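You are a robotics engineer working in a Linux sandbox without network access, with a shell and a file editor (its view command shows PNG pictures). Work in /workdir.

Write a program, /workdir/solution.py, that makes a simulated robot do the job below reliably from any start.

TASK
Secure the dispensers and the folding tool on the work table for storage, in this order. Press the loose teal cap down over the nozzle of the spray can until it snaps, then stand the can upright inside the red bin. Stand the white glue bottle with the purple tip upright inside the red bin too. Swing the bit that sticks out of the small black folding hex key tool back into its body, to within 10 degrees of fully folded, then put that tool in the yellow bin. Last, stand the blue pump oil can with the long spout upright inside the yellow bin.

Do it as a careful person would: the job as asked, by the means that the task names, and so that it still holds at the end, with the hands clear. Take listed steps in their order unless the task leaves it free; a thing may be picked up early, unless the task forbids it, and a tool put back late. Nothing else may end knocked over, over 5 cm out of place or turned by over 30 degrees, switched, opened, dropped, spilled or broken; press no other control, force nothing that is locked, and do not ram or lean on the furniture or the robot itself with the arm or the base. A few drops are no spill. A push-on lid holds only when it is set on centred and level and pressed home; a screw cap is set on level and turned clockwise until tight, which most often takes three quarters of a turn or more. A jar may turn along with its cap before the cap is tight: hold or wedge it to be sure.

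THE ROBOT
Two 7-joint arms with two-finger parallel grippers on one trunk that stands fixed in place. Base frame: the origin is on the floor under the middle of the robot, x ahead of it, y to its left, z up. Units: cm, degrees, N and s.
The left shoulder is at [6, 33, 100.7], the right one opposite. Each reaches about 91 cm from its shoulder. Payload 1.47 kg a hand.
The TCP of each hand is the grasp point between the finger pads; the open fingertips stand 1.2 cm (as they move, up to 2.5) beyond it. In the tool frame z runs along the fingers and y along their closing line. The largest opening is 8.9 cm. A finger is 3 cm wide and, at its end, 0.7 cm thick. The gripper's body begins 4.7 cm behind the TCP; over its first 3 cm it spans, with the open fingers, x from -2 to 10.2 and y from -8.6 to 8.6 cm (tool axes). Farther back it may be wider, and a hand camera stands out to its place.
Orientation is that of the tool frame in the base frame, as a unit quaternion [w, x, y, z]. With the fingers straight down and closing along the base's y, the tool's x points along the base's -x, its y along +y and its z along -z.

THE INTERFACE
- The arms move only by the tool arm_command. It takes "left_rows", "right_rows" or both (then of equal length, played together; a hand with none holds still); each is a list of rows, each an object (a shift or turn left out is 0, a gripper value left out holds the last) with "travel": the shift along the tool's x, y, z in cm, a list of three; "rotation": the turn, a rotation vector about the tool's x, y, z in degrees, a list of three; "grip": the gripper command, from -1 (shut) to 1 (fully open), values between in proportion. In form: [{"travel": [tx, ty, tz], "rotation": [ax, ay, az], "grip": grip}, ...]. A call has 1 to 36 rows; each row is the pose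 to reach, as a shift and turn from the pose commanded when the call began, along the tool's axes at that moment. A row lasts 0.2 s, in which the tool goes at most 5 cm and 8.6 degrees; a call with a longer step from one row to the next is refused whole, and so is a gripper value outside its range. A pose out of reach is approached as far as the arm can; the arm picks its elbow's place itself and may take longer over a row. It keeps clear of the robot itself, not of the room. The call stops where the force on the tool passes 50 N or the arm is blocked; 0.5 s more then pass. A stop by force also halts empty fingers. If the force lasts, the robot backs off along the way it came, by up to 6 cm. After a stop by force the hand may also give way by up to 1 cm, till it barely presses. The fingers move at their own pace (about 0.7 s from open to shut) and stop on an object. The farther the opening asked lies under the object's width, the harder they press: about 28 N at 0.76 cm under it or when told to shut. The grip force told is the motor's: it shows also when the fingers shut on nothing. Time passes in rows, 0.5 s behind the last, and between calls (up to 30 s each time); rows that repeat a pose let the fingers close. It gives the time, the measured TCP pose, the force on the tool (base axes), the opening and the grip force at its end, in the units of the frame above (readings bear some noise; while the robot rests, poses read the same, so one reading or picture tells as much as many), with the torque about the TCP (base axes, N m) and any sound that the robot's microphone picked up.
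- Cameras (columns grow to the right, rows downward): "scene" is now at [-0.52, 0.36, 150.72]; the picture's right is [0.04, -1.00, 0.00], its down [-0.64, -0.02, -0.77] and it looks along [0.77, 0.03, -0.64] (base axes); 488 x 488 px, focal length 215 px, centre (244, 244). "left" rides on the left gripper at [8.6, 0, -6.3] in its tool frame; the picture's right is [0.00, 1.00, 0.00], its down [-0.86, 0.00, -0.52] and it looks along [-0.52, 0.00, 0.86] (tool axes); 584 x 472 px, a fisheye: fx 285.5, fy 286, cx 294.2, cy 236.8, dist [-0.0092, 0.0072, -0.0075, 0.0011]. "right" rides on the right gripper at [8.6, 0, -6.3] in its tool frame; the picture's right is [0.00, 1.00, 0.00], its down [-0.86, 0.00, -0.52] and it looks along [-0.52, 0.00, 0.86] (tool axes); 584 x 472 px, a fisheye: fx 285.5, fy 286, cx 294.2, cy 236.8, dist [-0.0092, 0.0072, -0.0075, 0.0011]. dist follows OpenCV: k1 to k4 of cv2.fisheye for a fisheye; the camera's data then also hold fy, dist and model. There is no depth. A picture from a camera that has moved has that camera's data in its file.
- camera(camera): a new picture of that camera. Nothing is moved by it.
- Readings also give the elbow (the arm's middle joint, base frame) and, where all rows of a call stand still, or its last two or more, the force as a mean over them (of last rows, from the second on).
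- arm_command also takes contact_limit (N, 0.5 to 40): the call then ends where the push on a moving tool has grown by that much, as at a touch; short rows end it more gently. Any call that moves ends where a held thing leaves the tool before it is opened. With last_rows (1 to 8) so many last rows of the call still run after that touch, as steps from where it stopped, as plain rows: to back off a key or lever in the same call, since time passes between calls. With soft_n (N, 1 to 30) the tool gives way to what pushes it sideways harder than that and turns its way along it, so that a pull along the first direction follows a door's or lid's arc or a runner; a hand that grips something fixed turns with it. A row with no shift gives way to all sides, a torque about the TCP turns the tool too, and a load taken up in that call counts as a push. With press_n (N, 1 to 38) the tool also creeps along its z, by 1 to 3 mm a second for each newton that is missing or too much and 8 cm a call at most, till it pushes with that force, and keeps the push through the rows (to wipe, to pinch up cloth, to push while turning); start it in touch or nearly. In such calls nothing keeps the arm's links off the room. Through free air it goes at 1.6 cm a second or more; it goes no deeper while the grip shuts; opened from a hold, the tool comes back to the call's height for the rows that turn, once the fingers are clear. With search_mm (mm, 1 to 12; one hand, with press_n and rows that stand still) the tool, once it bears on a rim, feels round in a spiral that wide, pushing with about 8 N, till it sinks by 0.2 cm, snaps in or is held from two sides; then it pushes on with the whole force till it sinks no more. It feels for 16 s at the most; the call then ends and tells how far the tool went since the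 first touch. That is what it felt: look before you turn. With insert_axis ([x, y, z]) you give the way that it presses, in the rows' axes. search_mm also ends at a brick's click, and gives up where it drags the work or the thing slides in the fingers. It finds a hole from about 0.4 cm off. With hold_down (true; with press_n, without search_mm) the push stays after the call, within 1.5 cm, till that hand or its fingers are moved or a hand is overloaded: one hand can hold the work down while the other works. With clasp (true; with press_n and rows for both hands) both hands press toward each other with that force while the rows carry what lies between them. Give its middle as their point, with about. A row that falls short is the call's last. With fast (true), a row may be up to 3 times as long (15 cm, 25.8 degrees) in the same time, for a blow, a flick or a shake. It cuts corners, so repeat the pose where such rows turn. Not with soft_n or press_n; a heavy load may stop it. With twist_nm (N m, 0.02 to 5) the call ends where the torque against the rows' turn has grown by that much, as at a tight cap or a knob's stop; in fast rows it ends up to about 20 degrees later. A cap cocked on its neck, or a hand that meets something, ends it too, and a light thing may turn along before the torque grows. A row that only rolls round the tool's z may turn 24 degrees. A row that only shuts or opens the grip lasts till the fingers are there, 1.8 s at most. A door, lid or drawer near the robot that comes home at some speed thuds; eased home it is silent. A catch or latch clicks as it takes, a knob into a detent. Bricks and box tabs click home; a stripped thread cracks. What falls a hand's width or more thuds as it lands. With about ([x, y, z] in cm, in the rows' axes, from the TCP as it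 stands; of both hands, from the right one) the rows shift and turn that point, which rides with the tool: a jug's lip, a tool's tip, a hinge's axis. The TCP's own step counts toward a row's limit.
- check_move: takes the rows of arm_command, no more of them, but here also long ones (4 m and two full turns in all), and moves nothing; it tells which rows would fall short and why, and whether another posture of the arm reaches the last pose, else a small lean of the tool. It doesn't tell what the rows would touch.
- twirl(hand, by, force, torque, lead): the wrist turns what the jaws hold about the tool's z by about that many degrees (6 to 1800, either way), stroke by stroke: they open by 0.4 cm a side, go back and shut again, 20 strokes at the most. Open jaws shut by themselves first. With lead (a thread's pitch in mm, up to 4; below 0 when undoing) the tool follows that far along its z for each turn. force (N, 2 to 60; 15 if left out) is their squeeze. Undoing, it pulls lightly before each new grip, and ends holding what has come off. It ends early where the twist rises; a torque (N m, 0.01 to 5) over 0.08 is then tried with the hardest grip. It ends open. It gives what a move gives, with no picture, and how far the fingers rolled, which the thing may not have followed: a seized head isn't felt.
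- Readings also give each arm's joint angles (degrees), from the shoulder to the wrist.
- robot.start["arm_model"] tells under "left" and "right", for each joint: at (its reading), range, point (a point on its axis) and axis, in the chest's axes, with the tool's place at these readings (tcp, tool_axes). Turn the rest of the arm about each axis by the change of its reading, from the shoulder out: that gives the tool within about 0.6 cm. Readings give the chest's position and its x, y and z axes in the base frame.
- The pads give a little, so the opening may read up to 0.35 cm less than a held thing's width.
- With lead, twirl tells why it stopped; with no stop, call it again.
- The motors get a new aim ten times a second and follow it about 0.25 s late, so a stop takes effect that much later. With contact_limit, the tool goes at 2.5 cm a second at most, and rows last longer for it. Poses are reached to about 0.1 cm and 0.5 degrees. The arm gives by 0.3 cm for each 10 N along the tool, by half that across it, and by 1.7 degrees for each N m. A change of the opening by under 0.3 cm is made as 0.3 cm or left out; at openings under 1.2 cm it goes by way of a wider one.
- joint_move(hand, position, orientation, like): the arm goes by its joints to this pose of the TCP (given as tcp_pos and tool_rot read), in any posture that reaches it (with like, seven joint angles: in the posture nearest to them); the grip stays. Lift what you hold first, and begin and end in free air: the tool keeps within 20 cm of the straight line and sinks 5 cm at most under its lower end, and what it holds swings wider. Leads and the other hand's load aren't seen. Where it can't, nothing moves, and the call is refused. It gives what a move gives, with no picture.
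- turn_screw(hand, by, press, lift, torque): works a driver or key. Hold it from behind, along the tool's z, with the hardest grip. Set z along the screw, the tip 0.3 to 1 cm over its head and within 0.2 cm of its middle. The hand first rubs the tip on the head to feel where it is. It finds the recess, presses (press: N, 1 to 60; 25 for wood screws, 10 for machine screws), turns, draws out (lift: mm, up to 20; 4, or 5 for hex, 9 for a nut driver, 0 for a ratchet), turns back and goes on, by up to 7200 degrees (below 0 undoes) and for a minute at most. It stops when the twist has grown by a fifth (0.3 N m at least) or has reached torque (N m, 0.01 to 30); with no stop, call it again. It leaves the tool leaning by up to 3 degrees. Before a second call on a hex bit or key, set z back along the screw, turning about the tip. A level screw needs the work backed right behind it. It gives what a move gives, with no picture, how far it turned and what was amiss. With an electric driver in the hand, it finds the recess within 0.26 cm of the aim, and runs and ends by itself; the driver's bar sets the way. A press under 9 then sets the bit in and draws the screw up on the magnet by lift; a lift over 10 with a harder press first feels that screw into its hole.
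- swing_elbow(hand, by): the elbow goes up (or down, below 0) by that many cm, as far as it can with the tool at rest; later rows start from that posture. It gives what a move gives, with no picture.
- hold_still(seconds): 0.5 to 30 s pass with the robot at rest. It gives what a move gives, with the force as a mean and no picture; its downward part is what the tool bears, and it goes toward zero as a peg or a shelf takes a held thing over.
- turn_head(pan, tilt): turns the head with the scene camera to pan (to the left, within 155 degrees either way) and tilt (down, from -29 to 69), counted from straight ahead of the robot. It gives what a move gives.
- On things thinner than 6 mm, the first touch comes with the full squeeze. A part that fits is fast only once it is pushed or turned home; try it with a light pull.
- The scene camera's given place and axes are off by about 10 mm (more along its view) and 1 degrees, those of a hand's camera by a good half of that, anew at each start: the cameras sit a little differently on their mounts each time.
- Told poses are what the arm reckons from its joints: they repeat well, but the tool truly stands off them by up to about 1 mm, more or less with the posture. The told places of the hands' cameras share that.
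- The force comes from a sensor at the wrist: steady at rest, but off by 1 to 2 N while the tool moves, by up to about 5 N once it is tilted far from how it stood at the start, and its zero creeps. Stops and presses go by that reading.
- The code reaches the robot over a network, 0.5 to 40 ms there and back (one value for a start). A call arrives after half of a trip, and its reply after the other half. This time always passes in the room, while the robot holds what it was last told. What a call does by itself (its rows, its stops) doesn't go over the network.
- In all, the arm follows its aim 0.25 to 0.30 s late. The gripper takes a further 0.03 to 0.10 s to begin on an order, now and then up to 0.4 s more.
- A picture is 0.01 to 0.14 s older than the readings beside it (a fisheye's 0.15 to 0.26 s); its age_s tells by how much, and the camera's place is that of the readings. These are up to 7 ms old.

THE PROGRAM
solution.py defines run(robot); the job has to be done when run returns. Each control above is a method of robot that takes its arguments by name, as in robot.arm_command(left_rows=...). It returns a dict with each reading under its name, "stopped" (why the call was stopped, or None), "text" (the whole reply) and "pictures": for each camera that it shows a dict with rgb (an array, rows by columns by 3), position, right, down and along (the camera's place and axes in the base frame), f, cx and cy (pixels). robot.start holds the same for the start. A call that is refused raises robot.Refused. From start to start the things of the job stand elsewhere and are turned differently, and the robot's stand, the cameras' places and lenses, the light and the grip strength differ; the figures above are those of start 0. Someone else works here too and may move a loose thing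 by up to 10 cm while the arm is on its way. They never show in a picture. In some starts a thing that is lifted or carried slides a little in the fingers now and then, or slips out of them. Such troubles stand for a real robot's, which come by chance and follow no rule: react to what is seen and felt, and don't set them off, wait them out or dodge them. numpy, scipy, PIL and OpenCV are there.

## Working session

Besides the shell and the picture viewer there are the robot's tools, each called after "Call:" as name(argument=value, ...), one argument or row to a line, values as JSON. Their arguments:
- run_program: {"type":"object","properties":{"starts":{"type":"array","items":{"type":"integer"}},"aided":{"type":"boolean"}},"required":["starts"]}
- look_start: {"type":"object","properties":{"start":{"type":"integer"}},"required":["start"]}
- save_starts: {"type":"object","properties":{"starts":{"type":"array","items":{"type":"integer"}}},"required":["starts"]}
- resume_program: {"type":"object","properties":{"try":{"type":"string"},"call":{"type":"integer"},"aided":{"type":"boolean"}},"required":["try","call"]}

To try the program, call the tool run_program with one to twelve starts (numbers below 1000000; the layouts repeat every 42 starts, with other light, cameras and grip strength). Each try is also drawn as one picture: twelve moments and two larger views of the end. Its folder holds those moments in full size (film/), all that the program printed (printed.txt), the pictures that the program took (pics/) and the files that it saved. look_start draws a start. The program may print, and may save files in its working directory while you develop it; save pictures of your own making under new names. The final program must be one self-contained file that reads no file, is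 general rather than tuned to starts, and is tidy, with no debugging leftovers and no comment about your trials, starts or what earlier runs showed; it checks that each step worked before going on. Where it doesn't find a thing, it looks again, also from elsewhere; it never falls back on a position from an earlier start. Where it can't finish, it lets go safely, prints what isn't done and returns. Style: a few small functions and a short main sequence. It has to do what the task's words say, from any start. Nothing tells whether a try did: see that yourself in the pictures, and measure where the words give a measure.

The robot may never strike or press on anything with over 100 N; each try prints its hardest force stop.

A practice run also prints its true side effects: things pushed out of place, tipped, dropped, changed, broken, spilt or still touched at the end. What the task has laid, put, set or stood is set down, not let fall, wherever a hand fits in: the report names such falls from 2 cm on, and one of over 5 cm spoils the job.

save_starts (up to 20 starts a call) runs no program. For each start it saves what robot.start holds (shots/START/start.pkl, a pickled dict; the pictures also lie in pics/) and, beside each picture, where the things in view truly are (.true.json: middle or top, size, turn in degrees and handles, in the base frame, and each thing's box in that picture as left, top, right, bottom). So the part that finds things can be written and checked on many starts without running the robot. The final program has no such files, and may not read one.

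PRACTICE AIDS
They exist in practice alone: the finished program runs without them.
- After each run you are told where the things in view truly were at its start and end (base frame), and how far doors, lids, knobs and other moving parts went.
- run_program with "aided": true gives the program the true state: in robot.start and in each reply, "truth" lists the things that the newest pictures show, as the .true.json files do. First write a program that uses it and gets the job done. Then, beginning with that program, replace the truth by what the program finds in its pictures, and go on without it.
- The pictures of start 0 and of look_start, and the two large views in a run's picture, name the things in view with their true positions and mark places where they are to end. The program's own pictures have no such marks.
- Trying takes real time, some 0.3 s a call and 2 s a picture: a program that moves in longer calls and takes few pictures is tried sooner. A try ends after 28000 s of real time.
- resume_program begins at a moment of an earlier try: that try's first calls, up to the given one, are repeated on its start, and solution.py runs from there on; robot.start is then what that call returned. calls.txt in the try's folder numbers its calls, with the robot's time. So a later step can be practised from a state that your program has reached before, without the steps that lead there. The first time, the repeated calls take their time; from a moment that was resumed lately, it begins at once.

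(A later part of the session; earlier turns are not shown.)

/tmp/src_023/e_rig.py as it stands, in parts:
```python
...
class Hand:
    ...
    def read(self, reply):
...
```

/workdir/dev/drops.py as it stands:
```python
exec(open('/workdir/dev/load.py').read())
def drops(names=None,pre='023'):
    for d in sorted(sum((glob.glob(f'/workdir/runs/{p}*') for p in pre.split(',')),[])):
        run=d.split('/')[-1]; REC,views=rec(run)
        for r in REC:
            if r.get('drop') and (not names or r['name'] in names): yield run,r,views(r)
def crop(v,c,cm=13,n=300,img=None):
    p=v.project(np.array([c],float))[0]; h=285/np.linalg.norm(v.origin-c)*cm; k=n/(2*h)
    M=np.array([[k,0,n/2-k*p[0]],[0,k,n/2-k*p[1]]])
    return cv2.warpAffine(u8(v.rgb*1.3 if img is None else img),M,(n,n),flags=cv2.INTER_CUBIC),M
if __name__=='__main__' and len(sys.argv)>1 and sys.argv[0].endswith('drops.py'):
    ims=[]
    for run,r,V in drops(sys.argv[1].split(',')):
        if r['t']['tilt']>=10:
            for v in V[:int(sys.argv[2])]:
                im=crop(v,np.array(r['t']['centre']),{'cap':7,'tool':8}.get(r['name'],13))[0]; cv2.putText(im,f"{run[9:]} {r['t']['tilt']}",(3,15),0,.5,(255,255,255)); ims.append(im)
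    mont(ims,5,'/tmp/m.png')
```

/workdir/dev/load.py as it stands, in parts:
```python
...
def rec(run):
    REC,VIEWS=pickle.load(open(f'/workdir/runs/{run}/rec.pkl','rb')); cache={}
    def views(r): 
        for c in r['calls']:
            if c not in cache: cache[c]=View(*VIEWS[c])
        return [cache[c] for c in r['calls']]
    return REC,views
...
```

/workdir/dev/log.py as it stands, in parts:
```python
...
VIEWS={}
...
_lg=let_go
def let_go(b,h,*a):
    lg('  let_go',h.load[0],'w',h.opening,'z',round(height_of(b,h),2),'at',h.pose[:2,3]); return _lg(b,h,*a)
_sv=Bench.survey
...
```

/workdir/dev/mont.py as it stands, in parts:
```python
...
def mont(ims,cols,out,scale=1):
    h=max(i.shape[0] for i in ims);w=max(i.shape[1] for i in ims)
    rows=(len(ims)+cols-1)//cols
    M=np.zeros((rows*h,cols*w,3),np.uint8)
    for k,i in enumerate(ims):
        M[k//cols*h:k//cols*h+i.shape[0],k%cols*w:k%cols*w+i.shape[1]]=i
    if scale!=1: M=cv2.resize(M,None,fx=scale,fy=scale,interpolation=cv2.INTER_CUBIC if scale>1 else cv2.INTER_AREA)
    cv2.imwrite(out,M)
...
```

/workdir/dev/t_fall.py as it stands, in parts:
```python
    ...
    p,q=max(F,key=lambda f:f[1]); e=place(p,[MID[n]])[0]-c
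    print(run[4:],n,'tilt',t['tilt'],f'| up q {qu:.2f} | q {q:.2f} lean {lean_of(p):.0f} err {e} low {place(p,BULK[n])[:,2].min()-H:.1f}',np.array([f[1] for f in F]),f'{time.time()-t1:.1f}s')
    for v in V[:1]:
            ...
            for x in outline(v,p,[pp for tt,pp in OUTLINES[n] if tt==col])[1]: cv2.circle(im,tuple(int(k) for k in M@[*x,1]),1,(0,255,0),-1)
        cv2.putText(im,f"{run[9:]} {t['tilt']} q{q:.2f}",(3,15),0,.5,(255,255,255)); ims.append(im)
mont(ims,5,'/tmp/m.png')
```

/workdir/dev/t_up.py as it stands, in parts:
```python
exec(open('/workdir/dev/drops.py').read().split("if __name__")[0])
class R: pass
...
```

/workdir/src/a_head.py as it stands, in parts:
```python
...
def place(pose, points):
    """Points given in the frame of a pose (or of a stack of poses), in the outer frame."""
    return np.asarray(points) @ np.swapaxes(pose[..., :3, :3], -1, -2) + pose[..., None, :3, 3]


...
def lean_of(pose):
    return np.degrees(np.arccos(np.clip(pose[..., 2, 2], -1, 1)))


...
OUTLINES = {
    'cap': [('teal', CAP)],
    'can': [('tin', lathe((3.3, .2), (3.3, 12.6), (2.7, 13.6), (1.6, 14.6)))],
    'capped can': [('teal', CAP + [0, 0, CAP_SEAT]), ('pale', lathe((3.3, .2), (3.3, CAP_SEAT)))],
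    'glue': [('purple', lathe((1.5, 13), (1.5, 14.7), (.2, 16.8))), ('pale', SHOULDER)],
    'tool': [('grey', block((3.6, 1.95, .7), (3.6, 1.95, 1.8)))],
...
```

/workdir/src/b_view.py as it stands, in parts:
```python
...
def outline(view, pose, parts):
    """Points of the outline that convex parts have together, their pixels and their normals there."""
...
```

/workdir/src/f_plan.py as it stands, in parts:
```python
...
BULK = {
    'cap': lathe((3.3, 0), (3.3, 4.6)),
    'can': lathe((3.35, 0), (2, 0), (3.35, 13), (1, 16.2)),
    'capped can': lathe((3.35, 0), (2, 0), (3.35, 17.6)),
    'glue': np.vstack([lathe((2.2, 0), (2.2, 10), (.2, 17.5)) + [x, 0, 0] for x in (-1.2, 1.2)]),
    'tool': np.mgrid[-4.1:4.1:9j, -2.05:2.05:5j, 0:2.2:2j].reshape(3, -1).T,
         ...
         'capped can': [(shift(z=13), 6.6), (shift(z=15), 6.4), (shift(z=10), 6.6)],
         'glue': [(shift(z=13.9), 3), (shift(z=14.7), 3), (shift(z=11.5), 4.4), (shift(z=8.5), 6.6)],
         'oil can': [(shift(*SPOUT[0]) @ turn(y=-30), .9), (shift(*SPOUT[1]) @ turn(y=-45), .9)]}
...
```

```bash
cd /workdir; sed -i 's/^def let_go(b,h,\*a):/def let_go(b,h,*a,**k):/; s/return _lg(b,h,\*a)/return _lg(b,h,*a,**k)/' dev/log.py; for s in 5 9 10; do tail -22 runs/024_start$s/log.txt | grep -v '^ \|Trace\|TypeE' | cut -c1-170; done; tail -9 runs/024_start5/calls.txt | cut -c1-200
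```

```text
[78 99s]   see fallen glue n4 q 0.77 lean 39 ttilt 37 err [ 0.06 -0.14  0.19]
[79 105s] plan_righting glue right w 4.4 tilts [ 6. 26. 26. 45.] slope 0 m 36 (7s)
[84 123s] grab r [67.15 -1.21 83.7 ] w 3.44 F [0.2 2.3 5. ] q [ 25  49   2  67   4  60 -59] (0s)
[87 129s] real 222
[78 104s]   see fallen glue n4 q 0.74 lean 89 ttilt 90 err [ 0.4  -0.15  0.01]
[79 109s] plan_righting glue right w 3 tilts [ 1. 45.  1. 45.] slope -0 m 13 (6s)
[84 127s] grab r [ 62.51 -35.3   74.99] w 2.95 F [0.1 0.1 0.1] q [  -2   35    0  106   -1   38 -140] (0s)
[88 140s] real 236
[78 98s]   see fallen glue n4 q 0.82 lean 64 ttilt 60 err [-0.15 -0.08  0.3 ]
[79 104s] plan_righting glue right w 3 tilts [11. 43. 12. 43.] slope -0 m 20 (6s)
[84 123s] grab r [ 77.16 -10.47  81.48] w 2.92 F [-0.5 -0.2  0.1] q [  18   62    3   50   -8   58 -151] (0s)
[87 134s] real 229
79 104.9 s hold_still
80 114.0 s joint_move
81 114.9 s arm_command
82 115.9 s arm_command
83 121.1 s arm_command
84 122.6 s arm_command
85 126.6 s arm_command
86 127.6 s hold_still
87 128.8 s arm_command
```

View /workdir/runs/024_start5/film.png

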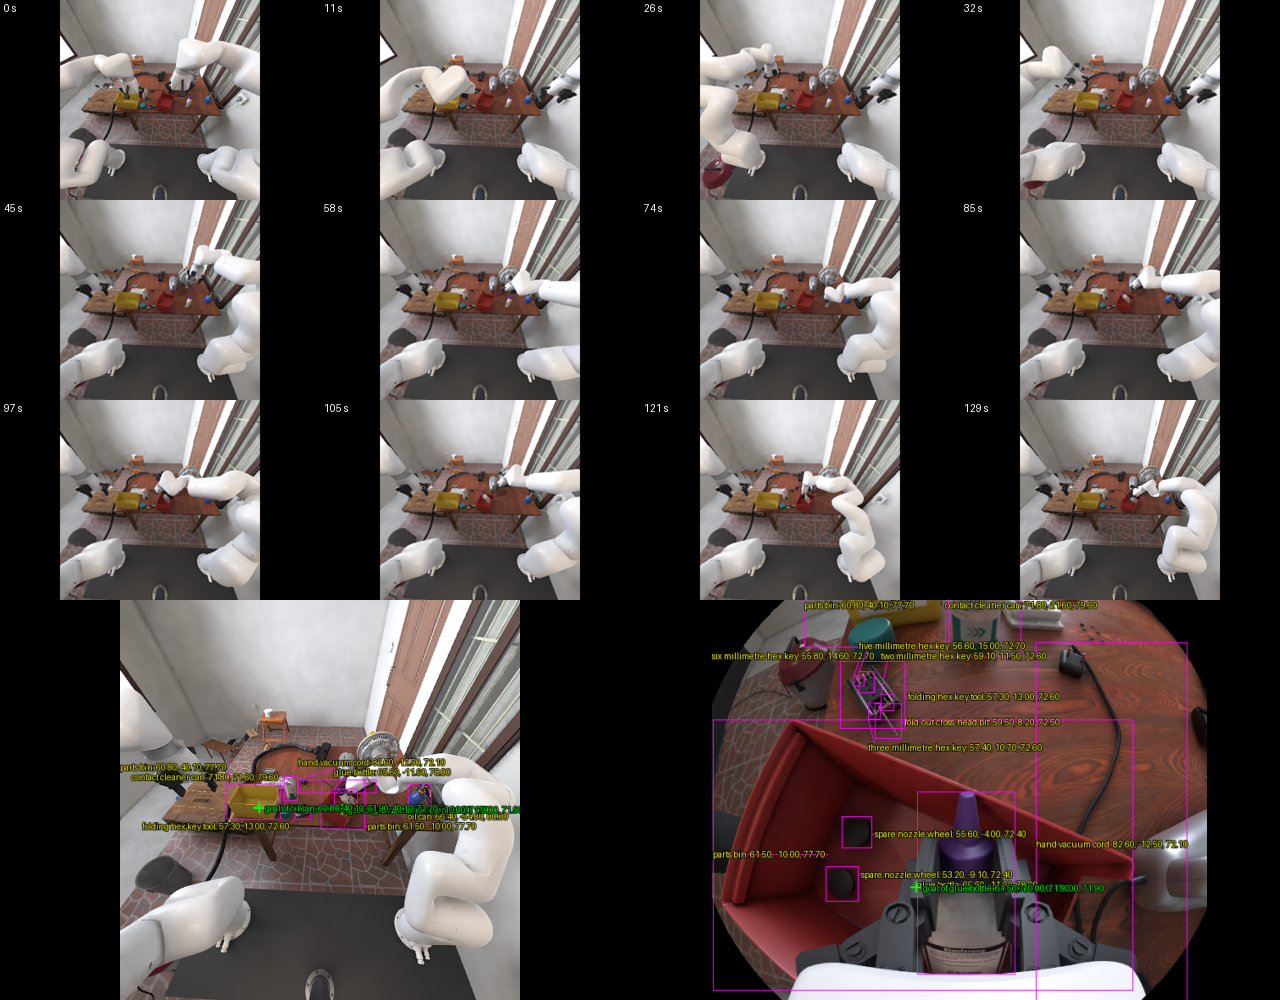

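```bash
cd /workdir; sed -i 's/ (shift(z=11.5), 4.4),//' src/f_plan.py; python dev/t_up.py glue; dev/build.sh dev; cat dev/drop.py >> solution.py
```

```text
start10 glue 46  no hand can stand the glue up [ 64.   -27.39  73.98] [0.25 0.72 0.65]
start11 glue 65 bin no hand can stand the glue up [ 60.92 -12.08  74.56] [ 0.92 -0.09  0.39]
start3 glue 90  right hand tilt [27. 20. 29. 17.] w 3 slope -0.0 m 29.0 gap 1.9 5s
start4 glue 30 bin right hand tilt [15. 13. 13. 30.] w 3 slope -15.0 m 24.0 gap 1.0 6s
start5 glue 60  right hand tilt [30. 55. 55. 75.] w 6.6 slope -27.0 m 23.0 gap 1.9 4s
start8 glue 88 bin no hand can stand the glue up [ 60.07 -17.35  73.7 ] [0.78 0.63 0.08]
start9 glue 21 bin right hand tilt [ 9. 19. 19. 30.] w 3 slope 0.0 m 8.0 gap 1.1 6s
1548 solution.py
```

Call:
run_program(
  starts=[3,4,5,8,9,10],
  aided=true,
)

```text
start 3: the program ran to its end; ended at 589 s after 348 calls; force stops 0; side effects: none; picture: runs/025_start3/film.png
truly, at the start (base frame, cm): contact cleaner can middle [53.8, 13.2, 79.6], turned -88.0 degrees; glue bottle middle [65.5, -27.8, 80.2], turned -102.0 degrees; folding hex key tool middle [70.9, 14.0, 72.6], turned -122.0 degrees; parts bin middle [58.3, 44.1, 77.7], turned 23.0 degrees; oil can middle [59.9, -47.2, 80.8], turned -8.0 degrees; parts bin middle [61.0, -7.9, 77.7], turned 163.0 degrees
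truly, at the end (base frame, cm): contact cleaner can middle [60.5, 10.1, 79.6], turned -146.0 degrees; parts bin top [57.1, -9.6, 71.9], turned 172.0 degrees; glue bottle middle [67.4, -18.1, 80.3], turned -96.0 degrees; fold-out cross-head bit middle [75.3, 11.1, 72.5], turned to 178.0 degrees (shut 0.0, open 180.0); folding hex key tool middle [70.9, 14.0, 72.6], turned -121.0 degrees; parts bin middle [58.3, 44.1, 77.7], turned 23.0 degrees; oil can middle [69.9, -17.4, 80.6], turned 3.0 degrees; parts bin top [58.3, 44.1, 71.9], turned 23.0 degrees; lid middle [60.5, 10.1, 86.8], turned 33.0 degrees; parts bin middle [57.1, -9.6, 77.7], turned 172.0 degrees; six millimetre hex key middle [68.8, 14.6, 72.7], turned to 0.0 degrees (shut 0.0, open 180.0); five millimetre hex key middle [69.3, 15.3, 72.7], turned to 0.0 degrees (shut 0.0, open 180.0); four millimetre hex key middle [69.6, 15.9, 72.7], turned to 0.0 degrees (shut 0.0, open 180.0); two millimetre hex key middle [73.2, 13.6, 72.6], turned to 0.0 degrees (shut 0.0, open 180.0); spare nozzle wheel middle [54.2, -17.6, 72.4], turned 172.0 degrees; spare nozzle wheel middle [59.8, -17.6, 72.4], turned 172.0 degrees
truly, parts that move: fold-out cross-head bit turns from 0 (shut) to 180 (open) degrees: 178 at the start, 178 to 178 on the way, 178 at the end; hand vacuum switch turns from -11 (shut) to 11 (open) degrees: -11 at the start, -11 to -11 on the way, -11 at the end; fan rotor turns from 0 (shut) to 360 (open) degrees: -0 at the start, -0 to -0 on the way, -0 at the end; dust cup release button slides from 0 (shut) to 3 (open) mm: -0 at the start, -0 to -0 on the way, -0 at the end; six millimetre hex key turns from 0 (shut) to 180 (open) degrees: 0 at the start, 0 to 0 on the way, 0 at the end; five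 millimetre hex key turns from 0 (shut) to 180 (open) degrees: 0 at the start, 0 to 0 on the way, 0 at the end; four millimetre hex key turns from 0 (shut) to 180 (open) degrees: 0 at the start, 0 to 0 on the way, 0 at the end; two millimetre hex key turns from 0 (shut) to 180 (open) degrees: 0 at the start, 0 to 0 on the way, 0 at the end
glue bin
   glue seen lean 94 n4  tilt 90 c [71.8, -19.3, 73.6] call 79
   glue seen lean 93 n4  tilt 90 c [72.4, -13.6, 73.6] call 110
   glue seen lean 86 n4  tilt 90 c [73.4, -22.7, 73.6] call 141
   glue seen lean 0 n2  tilt 0 c [68.4, -18.7, 80.2] call 166
oil can table
   oil can seen lean 21 n4  tilt 20 c [69.9, -17.4, 80.6] call 206
oil can trouble no hand can stand the oil can up
capped can table
   capped can seen lean 90 n4  tilt 90 c [67.2, 21.5, 74.8] call 289
   capped can seen lean 92 n4  tilt 90 c [59.3, 12.1, 74.8] call 322
   capped can seen lean 0 n2  tilt 0 c [60.5, 10.1, 79.6] call 348

start 4: the program ran to its end; ended at 396 s after 261 calls; force stops 0; side effects: contact cleaner tipped; glue tipped; contact cleaner on the floor; contact cleaner/cap on the floor; contact cleaner was dropped, not set down; glue was dropped, not set down; picture: runs/025_start4/film.png
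truly, at the start (base frame, cm): contact cleaner can middle [70.5, 23.6, 79.6], turned -85.0 degrees; glue bottle middle [67.3, -23.9, 80.2], turned 168.0 degrees; fold-out cross-head bit middle [56.2, 13.8, 72.5], turned to 178.0 degrees (shut 0.0, open 180.0); folding hex key tool middle [53.6, 18.4, 72.6], turned -149.0 degrees; parts bin middle [63.1, 47.8, 77.7], turned 38.0 degrees; oil can middle [58.2, -50.8, 80.8], turned -131.0 degrees; parts bin middle [65.4, -3.4, 77.7], turned 8.0 degrees
truly, at the end (base frame, cm): contact cleaner can middle [31.7, 32.6, 3.3], turned -119.0 degrees; parts bin top [64.9, -3.4, 71.9], turned 6.0 degrees; glue bottle middle [62.1, -1.2, 74.2], turned -146.0 degrees; fold-out cross-head bit middle [56.2, 13.8, 72.5], turned to 178.0 degrees (shut 0.0, open 180.0); folding hex key tool middle [53.6, 18.4, 72.6], turned -149.0 degrees; parts bin middle [63.1, 47.8, 77.7], turned 38.0 degrees; oil can middle [59.7, -26.2, 80.8], turned -119.0 degrees; parts bin top [63.1, 47.8, 71.9], turned 38.0 degrees; grey fan plug middle [55.0, -67.5, 93.0], turned -180.0 degrees
truly, parts that move: fold-out cross-head bit turns from 0 (shut) to 180 (open) degrees: 178 at the start, 178 to 178 on the way, 178 at the end; four millimetre hex key turns from 0 (shut) to 180 (open) degrees: 0 at the start, 0 to 0 on the way, 0 at the end; five millimetre hex key turns from 0 (shut) to 180 (open) degrees: 0 at the start, 0 to 0 on the way, 0 at the end; six millimetre hex key turns from 0 (shut) to 180 (open) degrees: 0 at the start, 0 to 0 on the way, 0 at the end; three millimetre hex key turns from 0 (shut) to 180 (open) degrees: 0 at the start, 0 to 0 on the way, 0 at the end; two millimetre hex key turns from 0 (shut) to 180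 (open) degrees: 0 at the start, 0 to 0 on the way, 0 at the end; fan rotor turns from 0 (shut) to 360 (open) degrees: -0 at the start, -0 to -0 on the way, -0 at the end; hand vacuum switch turns from -11 (shut) to 11 (open) degrees: -11 at the start, -11 to -11 on the way, -11 at the end
glue bin
   glue seen lean 95 n4 BIN tilt 88 c [62.1, -1.2, 74.2] call 80
glue trouble no hand can stand the glue up
oil can table
   oil can seen lean 1 n2  tilt 0 c [59.7, -26.2, 80.8] call 115
capped can table
   capped can seen lean 91 n4  tilt 90 c [59.3, 21.3, 74.8] call 198
capped can trouble the capped can cannot be found

start 5: the program ran to its end; ended at 322 s after 220 calls; force stops 0; side effects: contact cleaner tipped; glue tipped; contact cleaner was dropped, not set down; oil can was let fall 2 cm into its place; picture: runs/025_start5/film.png
truly, at the start (base frame, cm): contact cleaner can middle [71.8, 21.6, 79.6], turned -24.0 degrees; parts bin top [61.9, -3.9, 71.9], turned 71.0 degrees; glue bottle middle [61.4, -29.6, 80.2], turned 142.0 degrees; folding hex key tool middle [57.3, 13.0, 72.6], turned -153.0 degrees; parts bin middle [60.8, 40.1, 77.7], turned -3.0 degrees; oil can middle [66.4, -54.8, 80.8], turned -16.0 degrees; lid middle [57.0, 23.0, 73.8], turned 90.0 degrees; six millimetre hex key middle [55.8, 14.6, 72.7], turned to 0.0 degrees (shut 0.0, open 180.0); parts bin middle [61.9, -3.9, 77.7], turned 71.0 degrees
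truly, at the end (base frame, cm): contact cleaner can middle [70.6, 28.8, 74.8], turned 176.0 degrees; parts bin top [61.9, -3.9, 71.9], turned 71.0 degrees; glue bottle middle [63.4, 15.1, 73.6], turned -130.0 degrees; fold-out cross-head bit middle [59.5, 8.2, 72.5], turned to 178.0 degrees (shut 0.0, open 180.0); folding hex key tool middle [57.3, 13.0, 72.6], turned -153.0 degrees; parts bin middle [60.7, 40.1, 77.7], turned -3.0 degrees; oil can middle [65.5, -50.3, 80.8], turned -20.0 degrees; parts bin top [60.7, 40.1, 71.9], turned -3.0 degrees; grey fan plug middle [55.0, -72.5, 93.0], turned 180.0 degrees
truly, parts that move: six millimetre hex key turns from 0 (shut) to 180 (open) degrees: 0 at the start, 0 to 0 on the way, 0 at the end; fold-out cross-head bit turns from 0 (shut) to 180 (open) degrees: 178 at the start, 178 to 178 on the way, 178 at the end; five millimetre hex key turns from 0 (shut) to 180 (open) degrees: 0 at the start, 0 to 0 on the way, 0 at the end; four millimetre hex key turns from 0 (shut) to 180 (open) degrees: 0 at the start, 0 to 0 on the way, 0 at the end; fan rotor turns from 0 (shut) to 360 (open) degrees: -0 at the start, -0 to -0 on the way, -0 at the end; hand vacuum switch turns from -11 (shut) to 11 (open) degrees: -11 at the start, -11 to -11 on the way, -11 at the end; dust cup release button slides from 0 (shut) to 3 (open) mm: -0 at the start, -0 to -0 on the way, -0 at the end; three millimetre hex key turns from 0 (shut) to 180 (open) degrees: 0 at the start, 0 to 0 on the way, 0 at the end
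glue table
   glue seen lean 88 n4  tilt 90 c [63.4, 15.1, 73.6] call 84
glue trouble no hand can stand the glue up
oil can trouble the oil can is not in the fingers
capped can table
capped can trouble the capped can cannot be found

start 8: the program ran to its end; ended at 266 s after 187 calls; force stops 0; side effects: oil can was let fall 2 cm into its place; picture: runs/025_start8/film.png
truly, at the start (base frame, cm): contact cleaner can middle [59.8, 9.8, 79.6], turned -176.0 degrees; parts bin top [65.1, -12.9, 71.9], turned -88.0 degrees; glue bottle middle [68.3, -27.4, 80.2], turned 155.0 degrees; folding hex key tool middle [69.6, 14.6, 72.6], turned 166.0 degrees; parts bin middle [67.4, 42.2, 77.7], turned -148.0 degrees; oil can middle [64.3, -56.4, 80.8], turned -104.0 degrees
truly, at the end (base frame, cm): contact cleaner can middle [74.0, 23.4, 79.6], turned -168.0 degrees; parts bin top [65.1, -12.9, 71.9], turned -88.0 degrees; glue bottle middle [72.8, 3.0, 80.2], turned -180.0 degrees; fold-out cross-head bit middle [68.1, 9.5, 72.5], turned to 178.0 degrees (shut 0.0, open 180.0); folding hex key tool middle [69.6, 14.6, 72.6], turned 166.0 degrees; parts bin middle [67.4, 42.2, 77.7], turned -148.0 degrees; oil can middle [66.1, 6.0, 80.8], turned -120.0 degrees; parts bin top [67.4, 42.2, 71.9], turned -148.0 degrees; lid middle [74.1, 23.4, 86.9], turned 87.0 degrees; six millimetre hex key middle [69.5, 16.8, 72.7], turned to 0.0 degrees (shut 0.0, open 180.0); five millimetre hex key middle [70.4, 16.6, 72.7], turned to 0.0 degrees (shut 0.0, open 180.0); four millimetre hex key middle [71.0, 16.4, 72.7], turned to 0.0 degrees (shut 0.0, open 180.0); black hand vacuum plug middle [89.5, 15.0, 73.4], turned -25.0 degrees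; spare nozzle wheel middle [72.5, -9.1, 72.4], turned -88.0 degrees; parts bin middle [65.1, -12.9, 77.7], turned -88.0 degrees; grit crumb middle [97.6, 26.1, 71.8], turned -130.0 degrees
truly, parts that move: fold-out cross-head bit turns from 0 (shut) to 180 (open) degrees: 178 at the start, 178 to 178 on the way, 178 at the end; six millimetre hex key turns from 0 (shut) to 180 (open) degrees: 0 at the start, 0 to 0 on the way, 0 at the end; five millimetre hex key turns from 0 (shut) to 180 (open) degrees: 0 at the start, 0 to 0 on the way, 0 at the end; three millimetre hex key turns from 0 (shut) to 180 (open) degrees: 0 at the start, 0 to 0 on the way, 0 at the end; two millimetre hex key turns from 0 (shut) to 180 (open) degrees: 0 at the start, 0 to 0 on the way, 0 at the end; hand vacuum switch turns from -11 (shut) to 11 (open) degrees: -11 at the start, -11 to -11 on the way, -11 at the end; fan rotor turns from 0 (shut) to 360 (open) degrees: -0 at the start, -0 to -0 on the way, -0 at the end; four millimetre hex key turns from 0 (shut) to 180 (open) degrees: 0 at the start, 0 to 0 on the way, 0 at the end
glue table
   glue seen lean 0 n2  tilt 0 c [72.8, 3.0, 80.2] call 77
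oil can table
   oil can seen lean 1 n2  tilt 0 c [66.1, 6.0, 80.8] call 112
capped can table
   capped can seen lean 0 n2  tilt 0 c [74.0, 23.4, 79.6] call 187

start 9: the program ran to its end; ended at 392 s after 246 calls; force stops 0; side effects: glue was dropped, not set down; picture: runs/025_start9/film.png
truly, at the start (base frame, cm): contact cleaner can middle [51.4, 12.7, 79.6], turned -137.0 degrees; glue bottle middle [59.7, -26.9, 80.2], turned -22.0 degrees; folding hex key tool middle [65.7, 17.4, 72.6], turned 167.0 degrees; parts bin middle [56.2, 45.2, 77.7], turned 0.0 degrees; oil can middle [58.2, -52.8, 80.8], turned 71.0 degrees; parts bin top [56.2, 45.2, 71.9], turned 0.0 degrees; lid middle [52.0, 23.0, 73.8], turned 90.0 degrees; parts bin middle [58.0, -10.0, 77.7], turned 180.0 degrees
truly, at the end (base frame, cm): contact cleaner can middle [57.3, 6.3, 79.6], turned -12.0 degrees; parts bin top [57.8, -10.1, 71.9], turned -179.0 degrees; glue bottle middle [59.8, -26.9, 80.2], turned -20.0 degrees; fold-out cross-head bit middle [62.2, 16.5, 72.3], turned to 173.3 degrees (shut 0.0, open 180.0); folding hex key tool middle [64.7, 21.2, 72.6], turned 154.0 degrees; parts bin middle [56.2, 45.2, 77.7], turned 0.0 degrees; oil can middle [67.1, 0.3, 80.8], turned 60.0 degrees; parts bin top [56.2, 45.2, 71.9], turned 0.0 degrees; lid middle [57.3, 6.3, 86.8], turned -145.0 degrees; parts bin middle [57.8, -10.1, 77.7], turned -179.0 degrees; three millimetre hex key middle [62.9, 19.7, 72.6], turned to 2.3 degrees (shut 0.0, open 180.0); spare nozzle wheel middle [55.9, -18.3, 72.4], turned -179.0 degrees; spare nozzle wheel middle [61.4, -17.5, 72.4], turned -179.0 degrees; six millimetre hex key middle [65.1, 23.3, 72.7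], turned to 0.5 degrees (shut 0.0, open 180.0); five millimetre hex key middle [65.9, 22.9, 72.7], turned to 1.2 degrees (shut 0.0, open 180.0); four millimetre hex key middle [66.5, 22.6, 72.7], turned to 2.3 degrees (shut 0.0, open 180.0)
truly, parts that move: fold-out cross-head bit turns from 0 (shut) to 180 (open) degrees: 178 at the start, 173.3 to 178.3 on the way, 173.3 at the end; six millimetre hex key turns from 0 (shut) to 180 (open) degrees: 0 at the start, 0 to 0.5 on the way, 0.5 at the end; five millimetre hex key turns from 0 (shut) to 180 (open) degrees: 0 at the start, 0 to 1.2 on the way, 1.2 at the end; hand vacuum switch turns from -11 (shut) to 11 (open) degrees: -11 at the start, -11 to -11 on the way, -11 at the end; three millimetre hex key turns from 0 (shut) to 180 (open) degrees: 0 at the start, 0 to 2.3 on the way, 2.3 at the end; two millimetre hex key turns from 0 (shut) to 180 (open) degrees: 0 at the start, 0 to 1.2 on the way, 1.2 at the end; dust cup release button slides from 0 (shut) to 3 (open) mm: -0 at the start, -0 to -0 on the way, -0 at the end; fan rotor turns from 0 (shut) to 360 (open) degrees: -0 at the start, -0 to -0 on the way, -0 at the end
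glue bin
   glue seen lean 0 n2  tilt 0 c [59.8, -26.9, 80.2] call 73
oil can table
   oil can seen lean 0 n2  tilt 0 c [67.1, 0.5, 80.8] call 108
capped can table
   capped can seen lean 88 n4  tilt 93 c [65.8, 18.5, 76.8] call 190
   capped can seen lean 91 n4  tilt 90 c [67.3, 10.5, 74.8] call 220
   capped can seen lean 0 n2  tilt 0 c [57.3, 6.3, 79.6] call 246

start 10: the program ran to its end; ended at 357 s after 245 calls; force stops 0; side effects: contact cleaner tipped; glue tipped; contact cleaner was dropped, not set down; picture: runs/025_start10/film.png
truly, at the start (base frame, cm): contact cleaner can middle [60.2, 6.7, 79.6], turned 130.0 degrees; parts bin top [65.2, -8.8, 71.9], turned 82.0 degrees; glue bottle middle [58.9, -36.7, 80.2], turned 79.0 degrees; folding hex key tool middle [71.9, 18.1, 72.6], turned -45.0 degrees; parts bin middle [64.1, 38.6, 77.7], turned -33.0 degrees; oil can middle [74.0, -32.8, 80.8], turned 100.0 degrees; parts bin top [64.1, 38.6, 71.9], turned -33.0 degrees; parts bin middle [65.2, -8.8, 77.7], turned 82.0 degrees
truly, at the end (base frame, cm): contact cleaner can middle [79.2, 29.8, 74.8], turned 8.0 degrees; parts bin top [65.3, -8.8, 71.9], turned 82.0 degrees; glue bottle middle [72.9, -7.5, 77.7], turned 86.0 degrees; fold-out cross-head bit middle [75.3, 21.7, 72.3], turned to 172.4 degrees (shut 0.0, open 180.0); folding hex key tool middle [71.7, 17.9, 72.6], turned -41.0 degrees; parts bin middle [64.0, 38.7, 77.7], turned -33.0 degrees; oil can middle [69.0, 4.4, 80.8], turned 60.0 degrees; parts bin top [64.0, 38.7, 71.9], turned -33.0 degrees
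truly, parts that move: fold-out cross-head bit turns from 0 (shut) to 180 (open) degrees: 178 at the start, 172.4 to 178 on the way, 172.4 at the end; six millimetre hex key turns from 0 (shut) to 180 (open) degrees: 0 at the start, 0 to 0 on the way, 0 at the end; four millimetre hex key turns from 0 (shut) to 180 (open) degrees: 0 at the start, 0 to 0 on the way, 0 at the end; five millimetre hex key turns from 0 (shut) to 180 (open) degrees: 0 at the start, 0 to 0 on the way, 0 at the end; three millimetre hex key turns from 0 (shut) to 180 (open) degrees: 0 at the start, 0 to 0 on the way, 0 at the end; two millimetre hex key turns from 0 (shut) to 180 (open) degrees: 0 at the start, 0 to 0.1 on the way, 0.1 at the end; hand vacuum switch turns from -11 (shut) to 11 (open) degrees: -11 at the start, -11 to -11 on the way, -11 at the end; dust cup release button slides from 0 (shut) to 3 (open) mm: -0 at the start, -0 to -0 on the way, -0 at the end
glue bin
   glue seen lean 64 n4 BIN tilt 61 c [72.9, -7.5, 77.7] call 79
glue trouble no hand can stand the glue up
oil can table
   oil can seen lean 1 n2  tilt 0 c [69.0, 4.4, 80.8] call 115
capped can table
capped can trouble the capped can cannot be found
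```

```bash
cd /workdir; for s in 3 4 9; do echo == $s; grep -A5 'plan_righting' runs/025_start$s/log.txt | grep -v '^--\|see [a-z ]* n[0-9]' | cut -c1-150; done; echo == 5; grep -B6 -A3 'not in the fing' runs/025_start5/log.txt | cut -c1-150; grep 'fallen capped' runs/025_start{5,10}/log.txt | cut -c1-150
```

```text
== 3
[79 105s] plan_righting glue right w 3 tilts [19. 28. 21. 28.] slope -0 m 31 (5s)
[84 122s] grab r [ 71.96 -25.08  74.69] w 2.93 F [ 0.3 -0.7 -0.2] q [ 1 55  1 73 24 55 75] (0s)
[88 139s]   let_go glue w 2.93 z -2.11 at [ 73.49 -13.23]
[91 143s] stand_up  (6s)
[110 168s] plan_righting glue right w 3 tilts [ 3. 44.  7. 44.] slope 0 m 16 (4s)
[115 184s] grab r [ 74.73 -18.58  74.97] w 2.93 F [ 0.4 -0.3 -0.6] q [12 66 -2 51  5 64 74] (0s)
[119 198s]   let_go glue w 2.93 z 0.1 at [ 73.1  -10.93]
[122 202s] stand_up  (4s)
[141 226s] plan_righting glue right w 3 tilts [ 4. 47.  4. 47.] slope 0 m 18 (4s)
[146 242s] grab r [ 77.88 -26.03  74.94] w 2.93 F [ 0.  -0.3  0.9] q [ 7 68 -2 48 -1 61 43] (0s)
[150 256s]   let_go glue w 2.93 z 0.38 at [ 68.41 -19.08]
[153 260s] stand_up  (4s)
[206 346s] plan_righting raised Trouble('no hand can stand the oil can up')
[206 346s] stand_up raised Trouble('no hand can stand the oil can up')
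[219 361s] plan cap home=True left grasp [0] gap 1.2 (0s)
[289 465s] plan_righting capped can left w 6.4 tilts [ 0. 45.  0. 45.] slope 0 m 36 (6s)
[294 482s] grab l [70.66 27.39 75.51] w 6.53 F [-0.2  0.3 -0.3] q [ 6 50 -1 79  0 51 63] (0s)
[298 500s]   let_go capped can w 6.53 z -1.89 at [59.75 13.43]
[301 504s] stand_up  (6s)
[322 536s] plan_righting capped can right w 6.6 tilts [30. 60. 60. 90.] slope 30 m 16 (6s)
[328 558s] grab r [59.8  13.88 75.66] w 6.61 F [ 2.9 -1.   2. ] q [ 50  64  -1  58 -34  60   7] (0s)
[331 567s]   let_go capped can w 6.55 z -0.26 at [59.68 10.55]
[334 571s] stand_up  (6s)
== 4
[80 105s] plan_righting raised Trouble('no hand can stand the glue up')
[80 105s] stand_up raised Trouble('no hand can stand the glue up')
[87 118s] plan oil can home=False right grasp [0] gap 3.0 (1s)
[198 289s] plan_righting capped can left w 6.6 tilts [ 1. 44. 44. 90.] slope 0 m 8 (7s)
[203 309s] grab l [52.5  28.02 75.34] w 6.56 F [-0.2  0.1  0.7] q [  7  22  -1 128  -1  31 142] (0s)
[206 318s]   let_go capped can w 6.48 z 0.51 at [49.03 34.28]
[209 322s]   !! arm_command None thud, thud
[209 322s] stand_up  (7s)
== 9
[190 278s] plan_righting capped can left w 6.4 tilts [28. 17. 17. 60.] slope -0 m 29 (5s)
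[195 296s] grab l [62.77 13.79 77.55] w 6.61 F [-0.1  0.1  0.1] q [ 30  38  -4  99 -36  45 110] (0s)
[196 304s]   let_go capped can w 6.61 z 1.88 at [69.86 22.86]
[199 308s] stand_up  (5s)
[220 338s] plan_righting capped can left w 6.4 tilts [34. 27. 27. 67.] slope 30 m 13 (5s)
[225 355s] grab l [73.06 15.16 76.07] w 6.48 F [-0.8  0.   2. ] q [ 3 57  5 70 37 54 11] (0s)
[228 368s]   let_go capped can w 6.52 z -0.07 at [56.9  7.9]
[231 372s] stand_up  (5s)
== 5
[99 147s]   hold oil can r w 0.88 F [ 0.6  0.  -3.7] z 2.84
[99 147s] pick r [ 67.52 -55.43  90.07] w 0.88 F [ 0.6  0.  -3.7] q [-22  28   2  94   1  42  -3] (0s)
[99 147s]   way oil can rows 11 high 0 top 3 x 19/19/17 m 29
[100 148s]   !! arm_command stopped in row 5 (right hand): the held thing left the tool; 
[100 148s]   hold oil can r w 0.0 F [ 0.9 -0.6 -0.2] z 2.96
[101 149s]   let_go oil can w 0.0 z 2.94 at [ 66.62 -39.79]
[103 151s] carry raised Lost('the oil can is not in the fingers')
[110 159s]   see can n2 q 0.81 [71.57 21.65 71.45]  moved 0.0 err [-0.23  0.05] ttilt 0
[116 164s]   see cap n2 q 0.86 [52.86 23.28 71.45]  moved 4.2 err [-0.14  0.08] ttilt 0
[116 164s] plan cap home=True left grasp [0] gap 0.4 (0s)
runs/025_start5/log.txt:[153 219s]   see fallen capped can n2 q 0.53 lean 10 ttilt 0 err [ 0.62  1.16 -0.13]
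runs/025_start5/log.txt:[182 261s]   see fallen capped can n2 q 0.30 lean 81 ttilt 90 err [ 7.81  5.16 -0.34]
runs/025_start5/log.txt:[188 270s]   see fallen capped can n4 q 0.33 lean 91 ttilt 90 err [ 7.92 10.33 -1.69]
runs/025_start5/log.txt:[219 308s]   see fallen capped can n10 q 0.24 lean 90 ttilt 90 err [ 6.58  3.06 -0.15]
runs/025_start10/log.txt:[161 231s]   see fallen capped can n2 q 0.61 lean 22 ttilt 0 err [-0.85  3.01  0.96]
runs/025_start10/log.txt:[190 279s]   see fallen capped can n2 q 0.41 lean 86 ttilt 90 err [-0.23  2.17 -0.02]
runs/025_start10/log.txt:[196 287s]   see fallen capped can n4 q 0.40 lean 89 ttilt 90 err [-0.17  1.88  0.31]
runs/025_start10/log.txt:[227 324s]   see fallen capped can n10 q 0.30 lean 100 ttilt 90 err [3.12 0.92 1.64]
runs/025_start10/log.txt:[236 343s]   see fallen capped can n2 q 0.30 lean 84 ttilt 90 err [24.26  9.82  5.22]
runs/025_start10/log.txt:[244 350s]   see fallen capped can n4 q 0.20 lean 94 ttilt 90 err [12.06 -4.34  0.56]
```

```bash
cd /workdir; cat >> dev/log.py <<'E'
_rf2=recognise_fallen
def recognise_fallen(name,views,height,area):
    REC.append(dict(name=name,fallen=True,calls=[v.call for v in views],height=height,area=area,truth=dict(TRUTH),t=TRUTH.get('can' if name=='capped can' else name),true=None))
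    for v in views: VIEWS[v.call]=(v.args[0],v.mount,*v.args[2:])
    return _rf2(name,views,height,area)
E
cat > dev/t_fall2.py <<'E'
exec(open('/workdir/dev/drops.py').read().split("if __name__")[0])
MID={'glue':(0,0,8.75),'oil can':(-2.9,0,9.3),'capped can':(0,0,8.1),'cap':(0,0,2.3),'tool':(0,0,1.1)}
ims=[]
for d in sorted(sum((glob.glob(f'/workdir/runs/{p}*') for p in sys.argv[2].split(',')),[])):
  run=d.split('/')[-1]; REC,views=rec(run)
  for r in REC:
    n=r['name']; t=r['truth'].get('can' if n=='capped can' else n)
    if n not in sys.argv[1].split(',') or 'area' not in r or r.get('fallen') or len(r['calls'])!=4 or t['tilt']<10: continue
    V=views(r); c=np.array(t['centre']); H=r['height']; t1=time.time()
    p,q=recognise_fallen(n,V,H,r['area']); e=place(p,[MID[n]])[0]-c
    print(run,n,'tilt',t['tilt'],f'| q {q:.2f} lean {lean_of(p):.0f} err {e} low {place(p,BULK[n])[:,2].min()-H:.1f}',f'{time.time()-t1:.1f}s')
    if np.linalg.norm(e)>1 or len(sys.argv)>3:
      for v in V[2:]:
        im,M=crop(v,c,{'cap':7,'tool':8}.get(n,15))
        for col in dict(OUTLINES[n]):
            for x in outline(v,p,[pp for tt,pp in OUTLINES[n] if tt==col])[1]: cv2.circle(im,tuple(int(k) for k in M@[*x,1]),1,(0,255,0),-1)
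        cv2.putText(im,f"{run[9:]} {t['tilt']} q{q:.2f}",(3,15),0,.5,(255,255,255)); ims.append(im)
        ims.append(crop(v,c,{'cap':7,'tool':8}.get(n,15),img=np.dstack([v.masks[OUTLINES[n][-1][0]],v.masks[OUTLINES[n][0][0]],.4*v.masks['wood']]))[0])
if ims: mont(ims,4,'/tmp/m.png')
E
python dev/t_fall2.py "capped can" 025
```

```text
025_start10 capped can tilt 90 | q 0.40 lean 89 err [-0.17  1.88  0.31] low -0.1 4.7s
025_start10 capped can tilt 90 | q 0.20 lean 94 err [12.06 -4.34  0.56] low -0.3 4.2s
025_start3 capped can tilt 90 | q 0.69 lean 90 err [-0.11 -0.03 -0.05] low -0.2 4.2s
025_start3 capped can tilt 90 | q 0.80 lean 92 err [-0.14 -0.06  0.18] low -0.3 4.3s
025_start4 capped can tilt 90 | q 0.46 lean 91 err [-10.31  10.26  -0.18] low -0.5 4.1s
025_start4 capped can tilt 90 | q 0.20 lean 93 err [14.8   3.53 67.85] low -4.4 4.4s
025_start5 capped can tilt 90 | q 0.33 lean 91 err [ 7.92 10.33 -1.69] low -1.9 4.2s
025_start9 capped can tilt 93 | q 0.46 lean 88 err [ 1.    1.46 -0.3 ] low 1.2 4.0s
025_start9 capped can tilt 90 | q 0.80 lean 91 err [-0.07  0.06  0.08] low -0.2 3.9s
```

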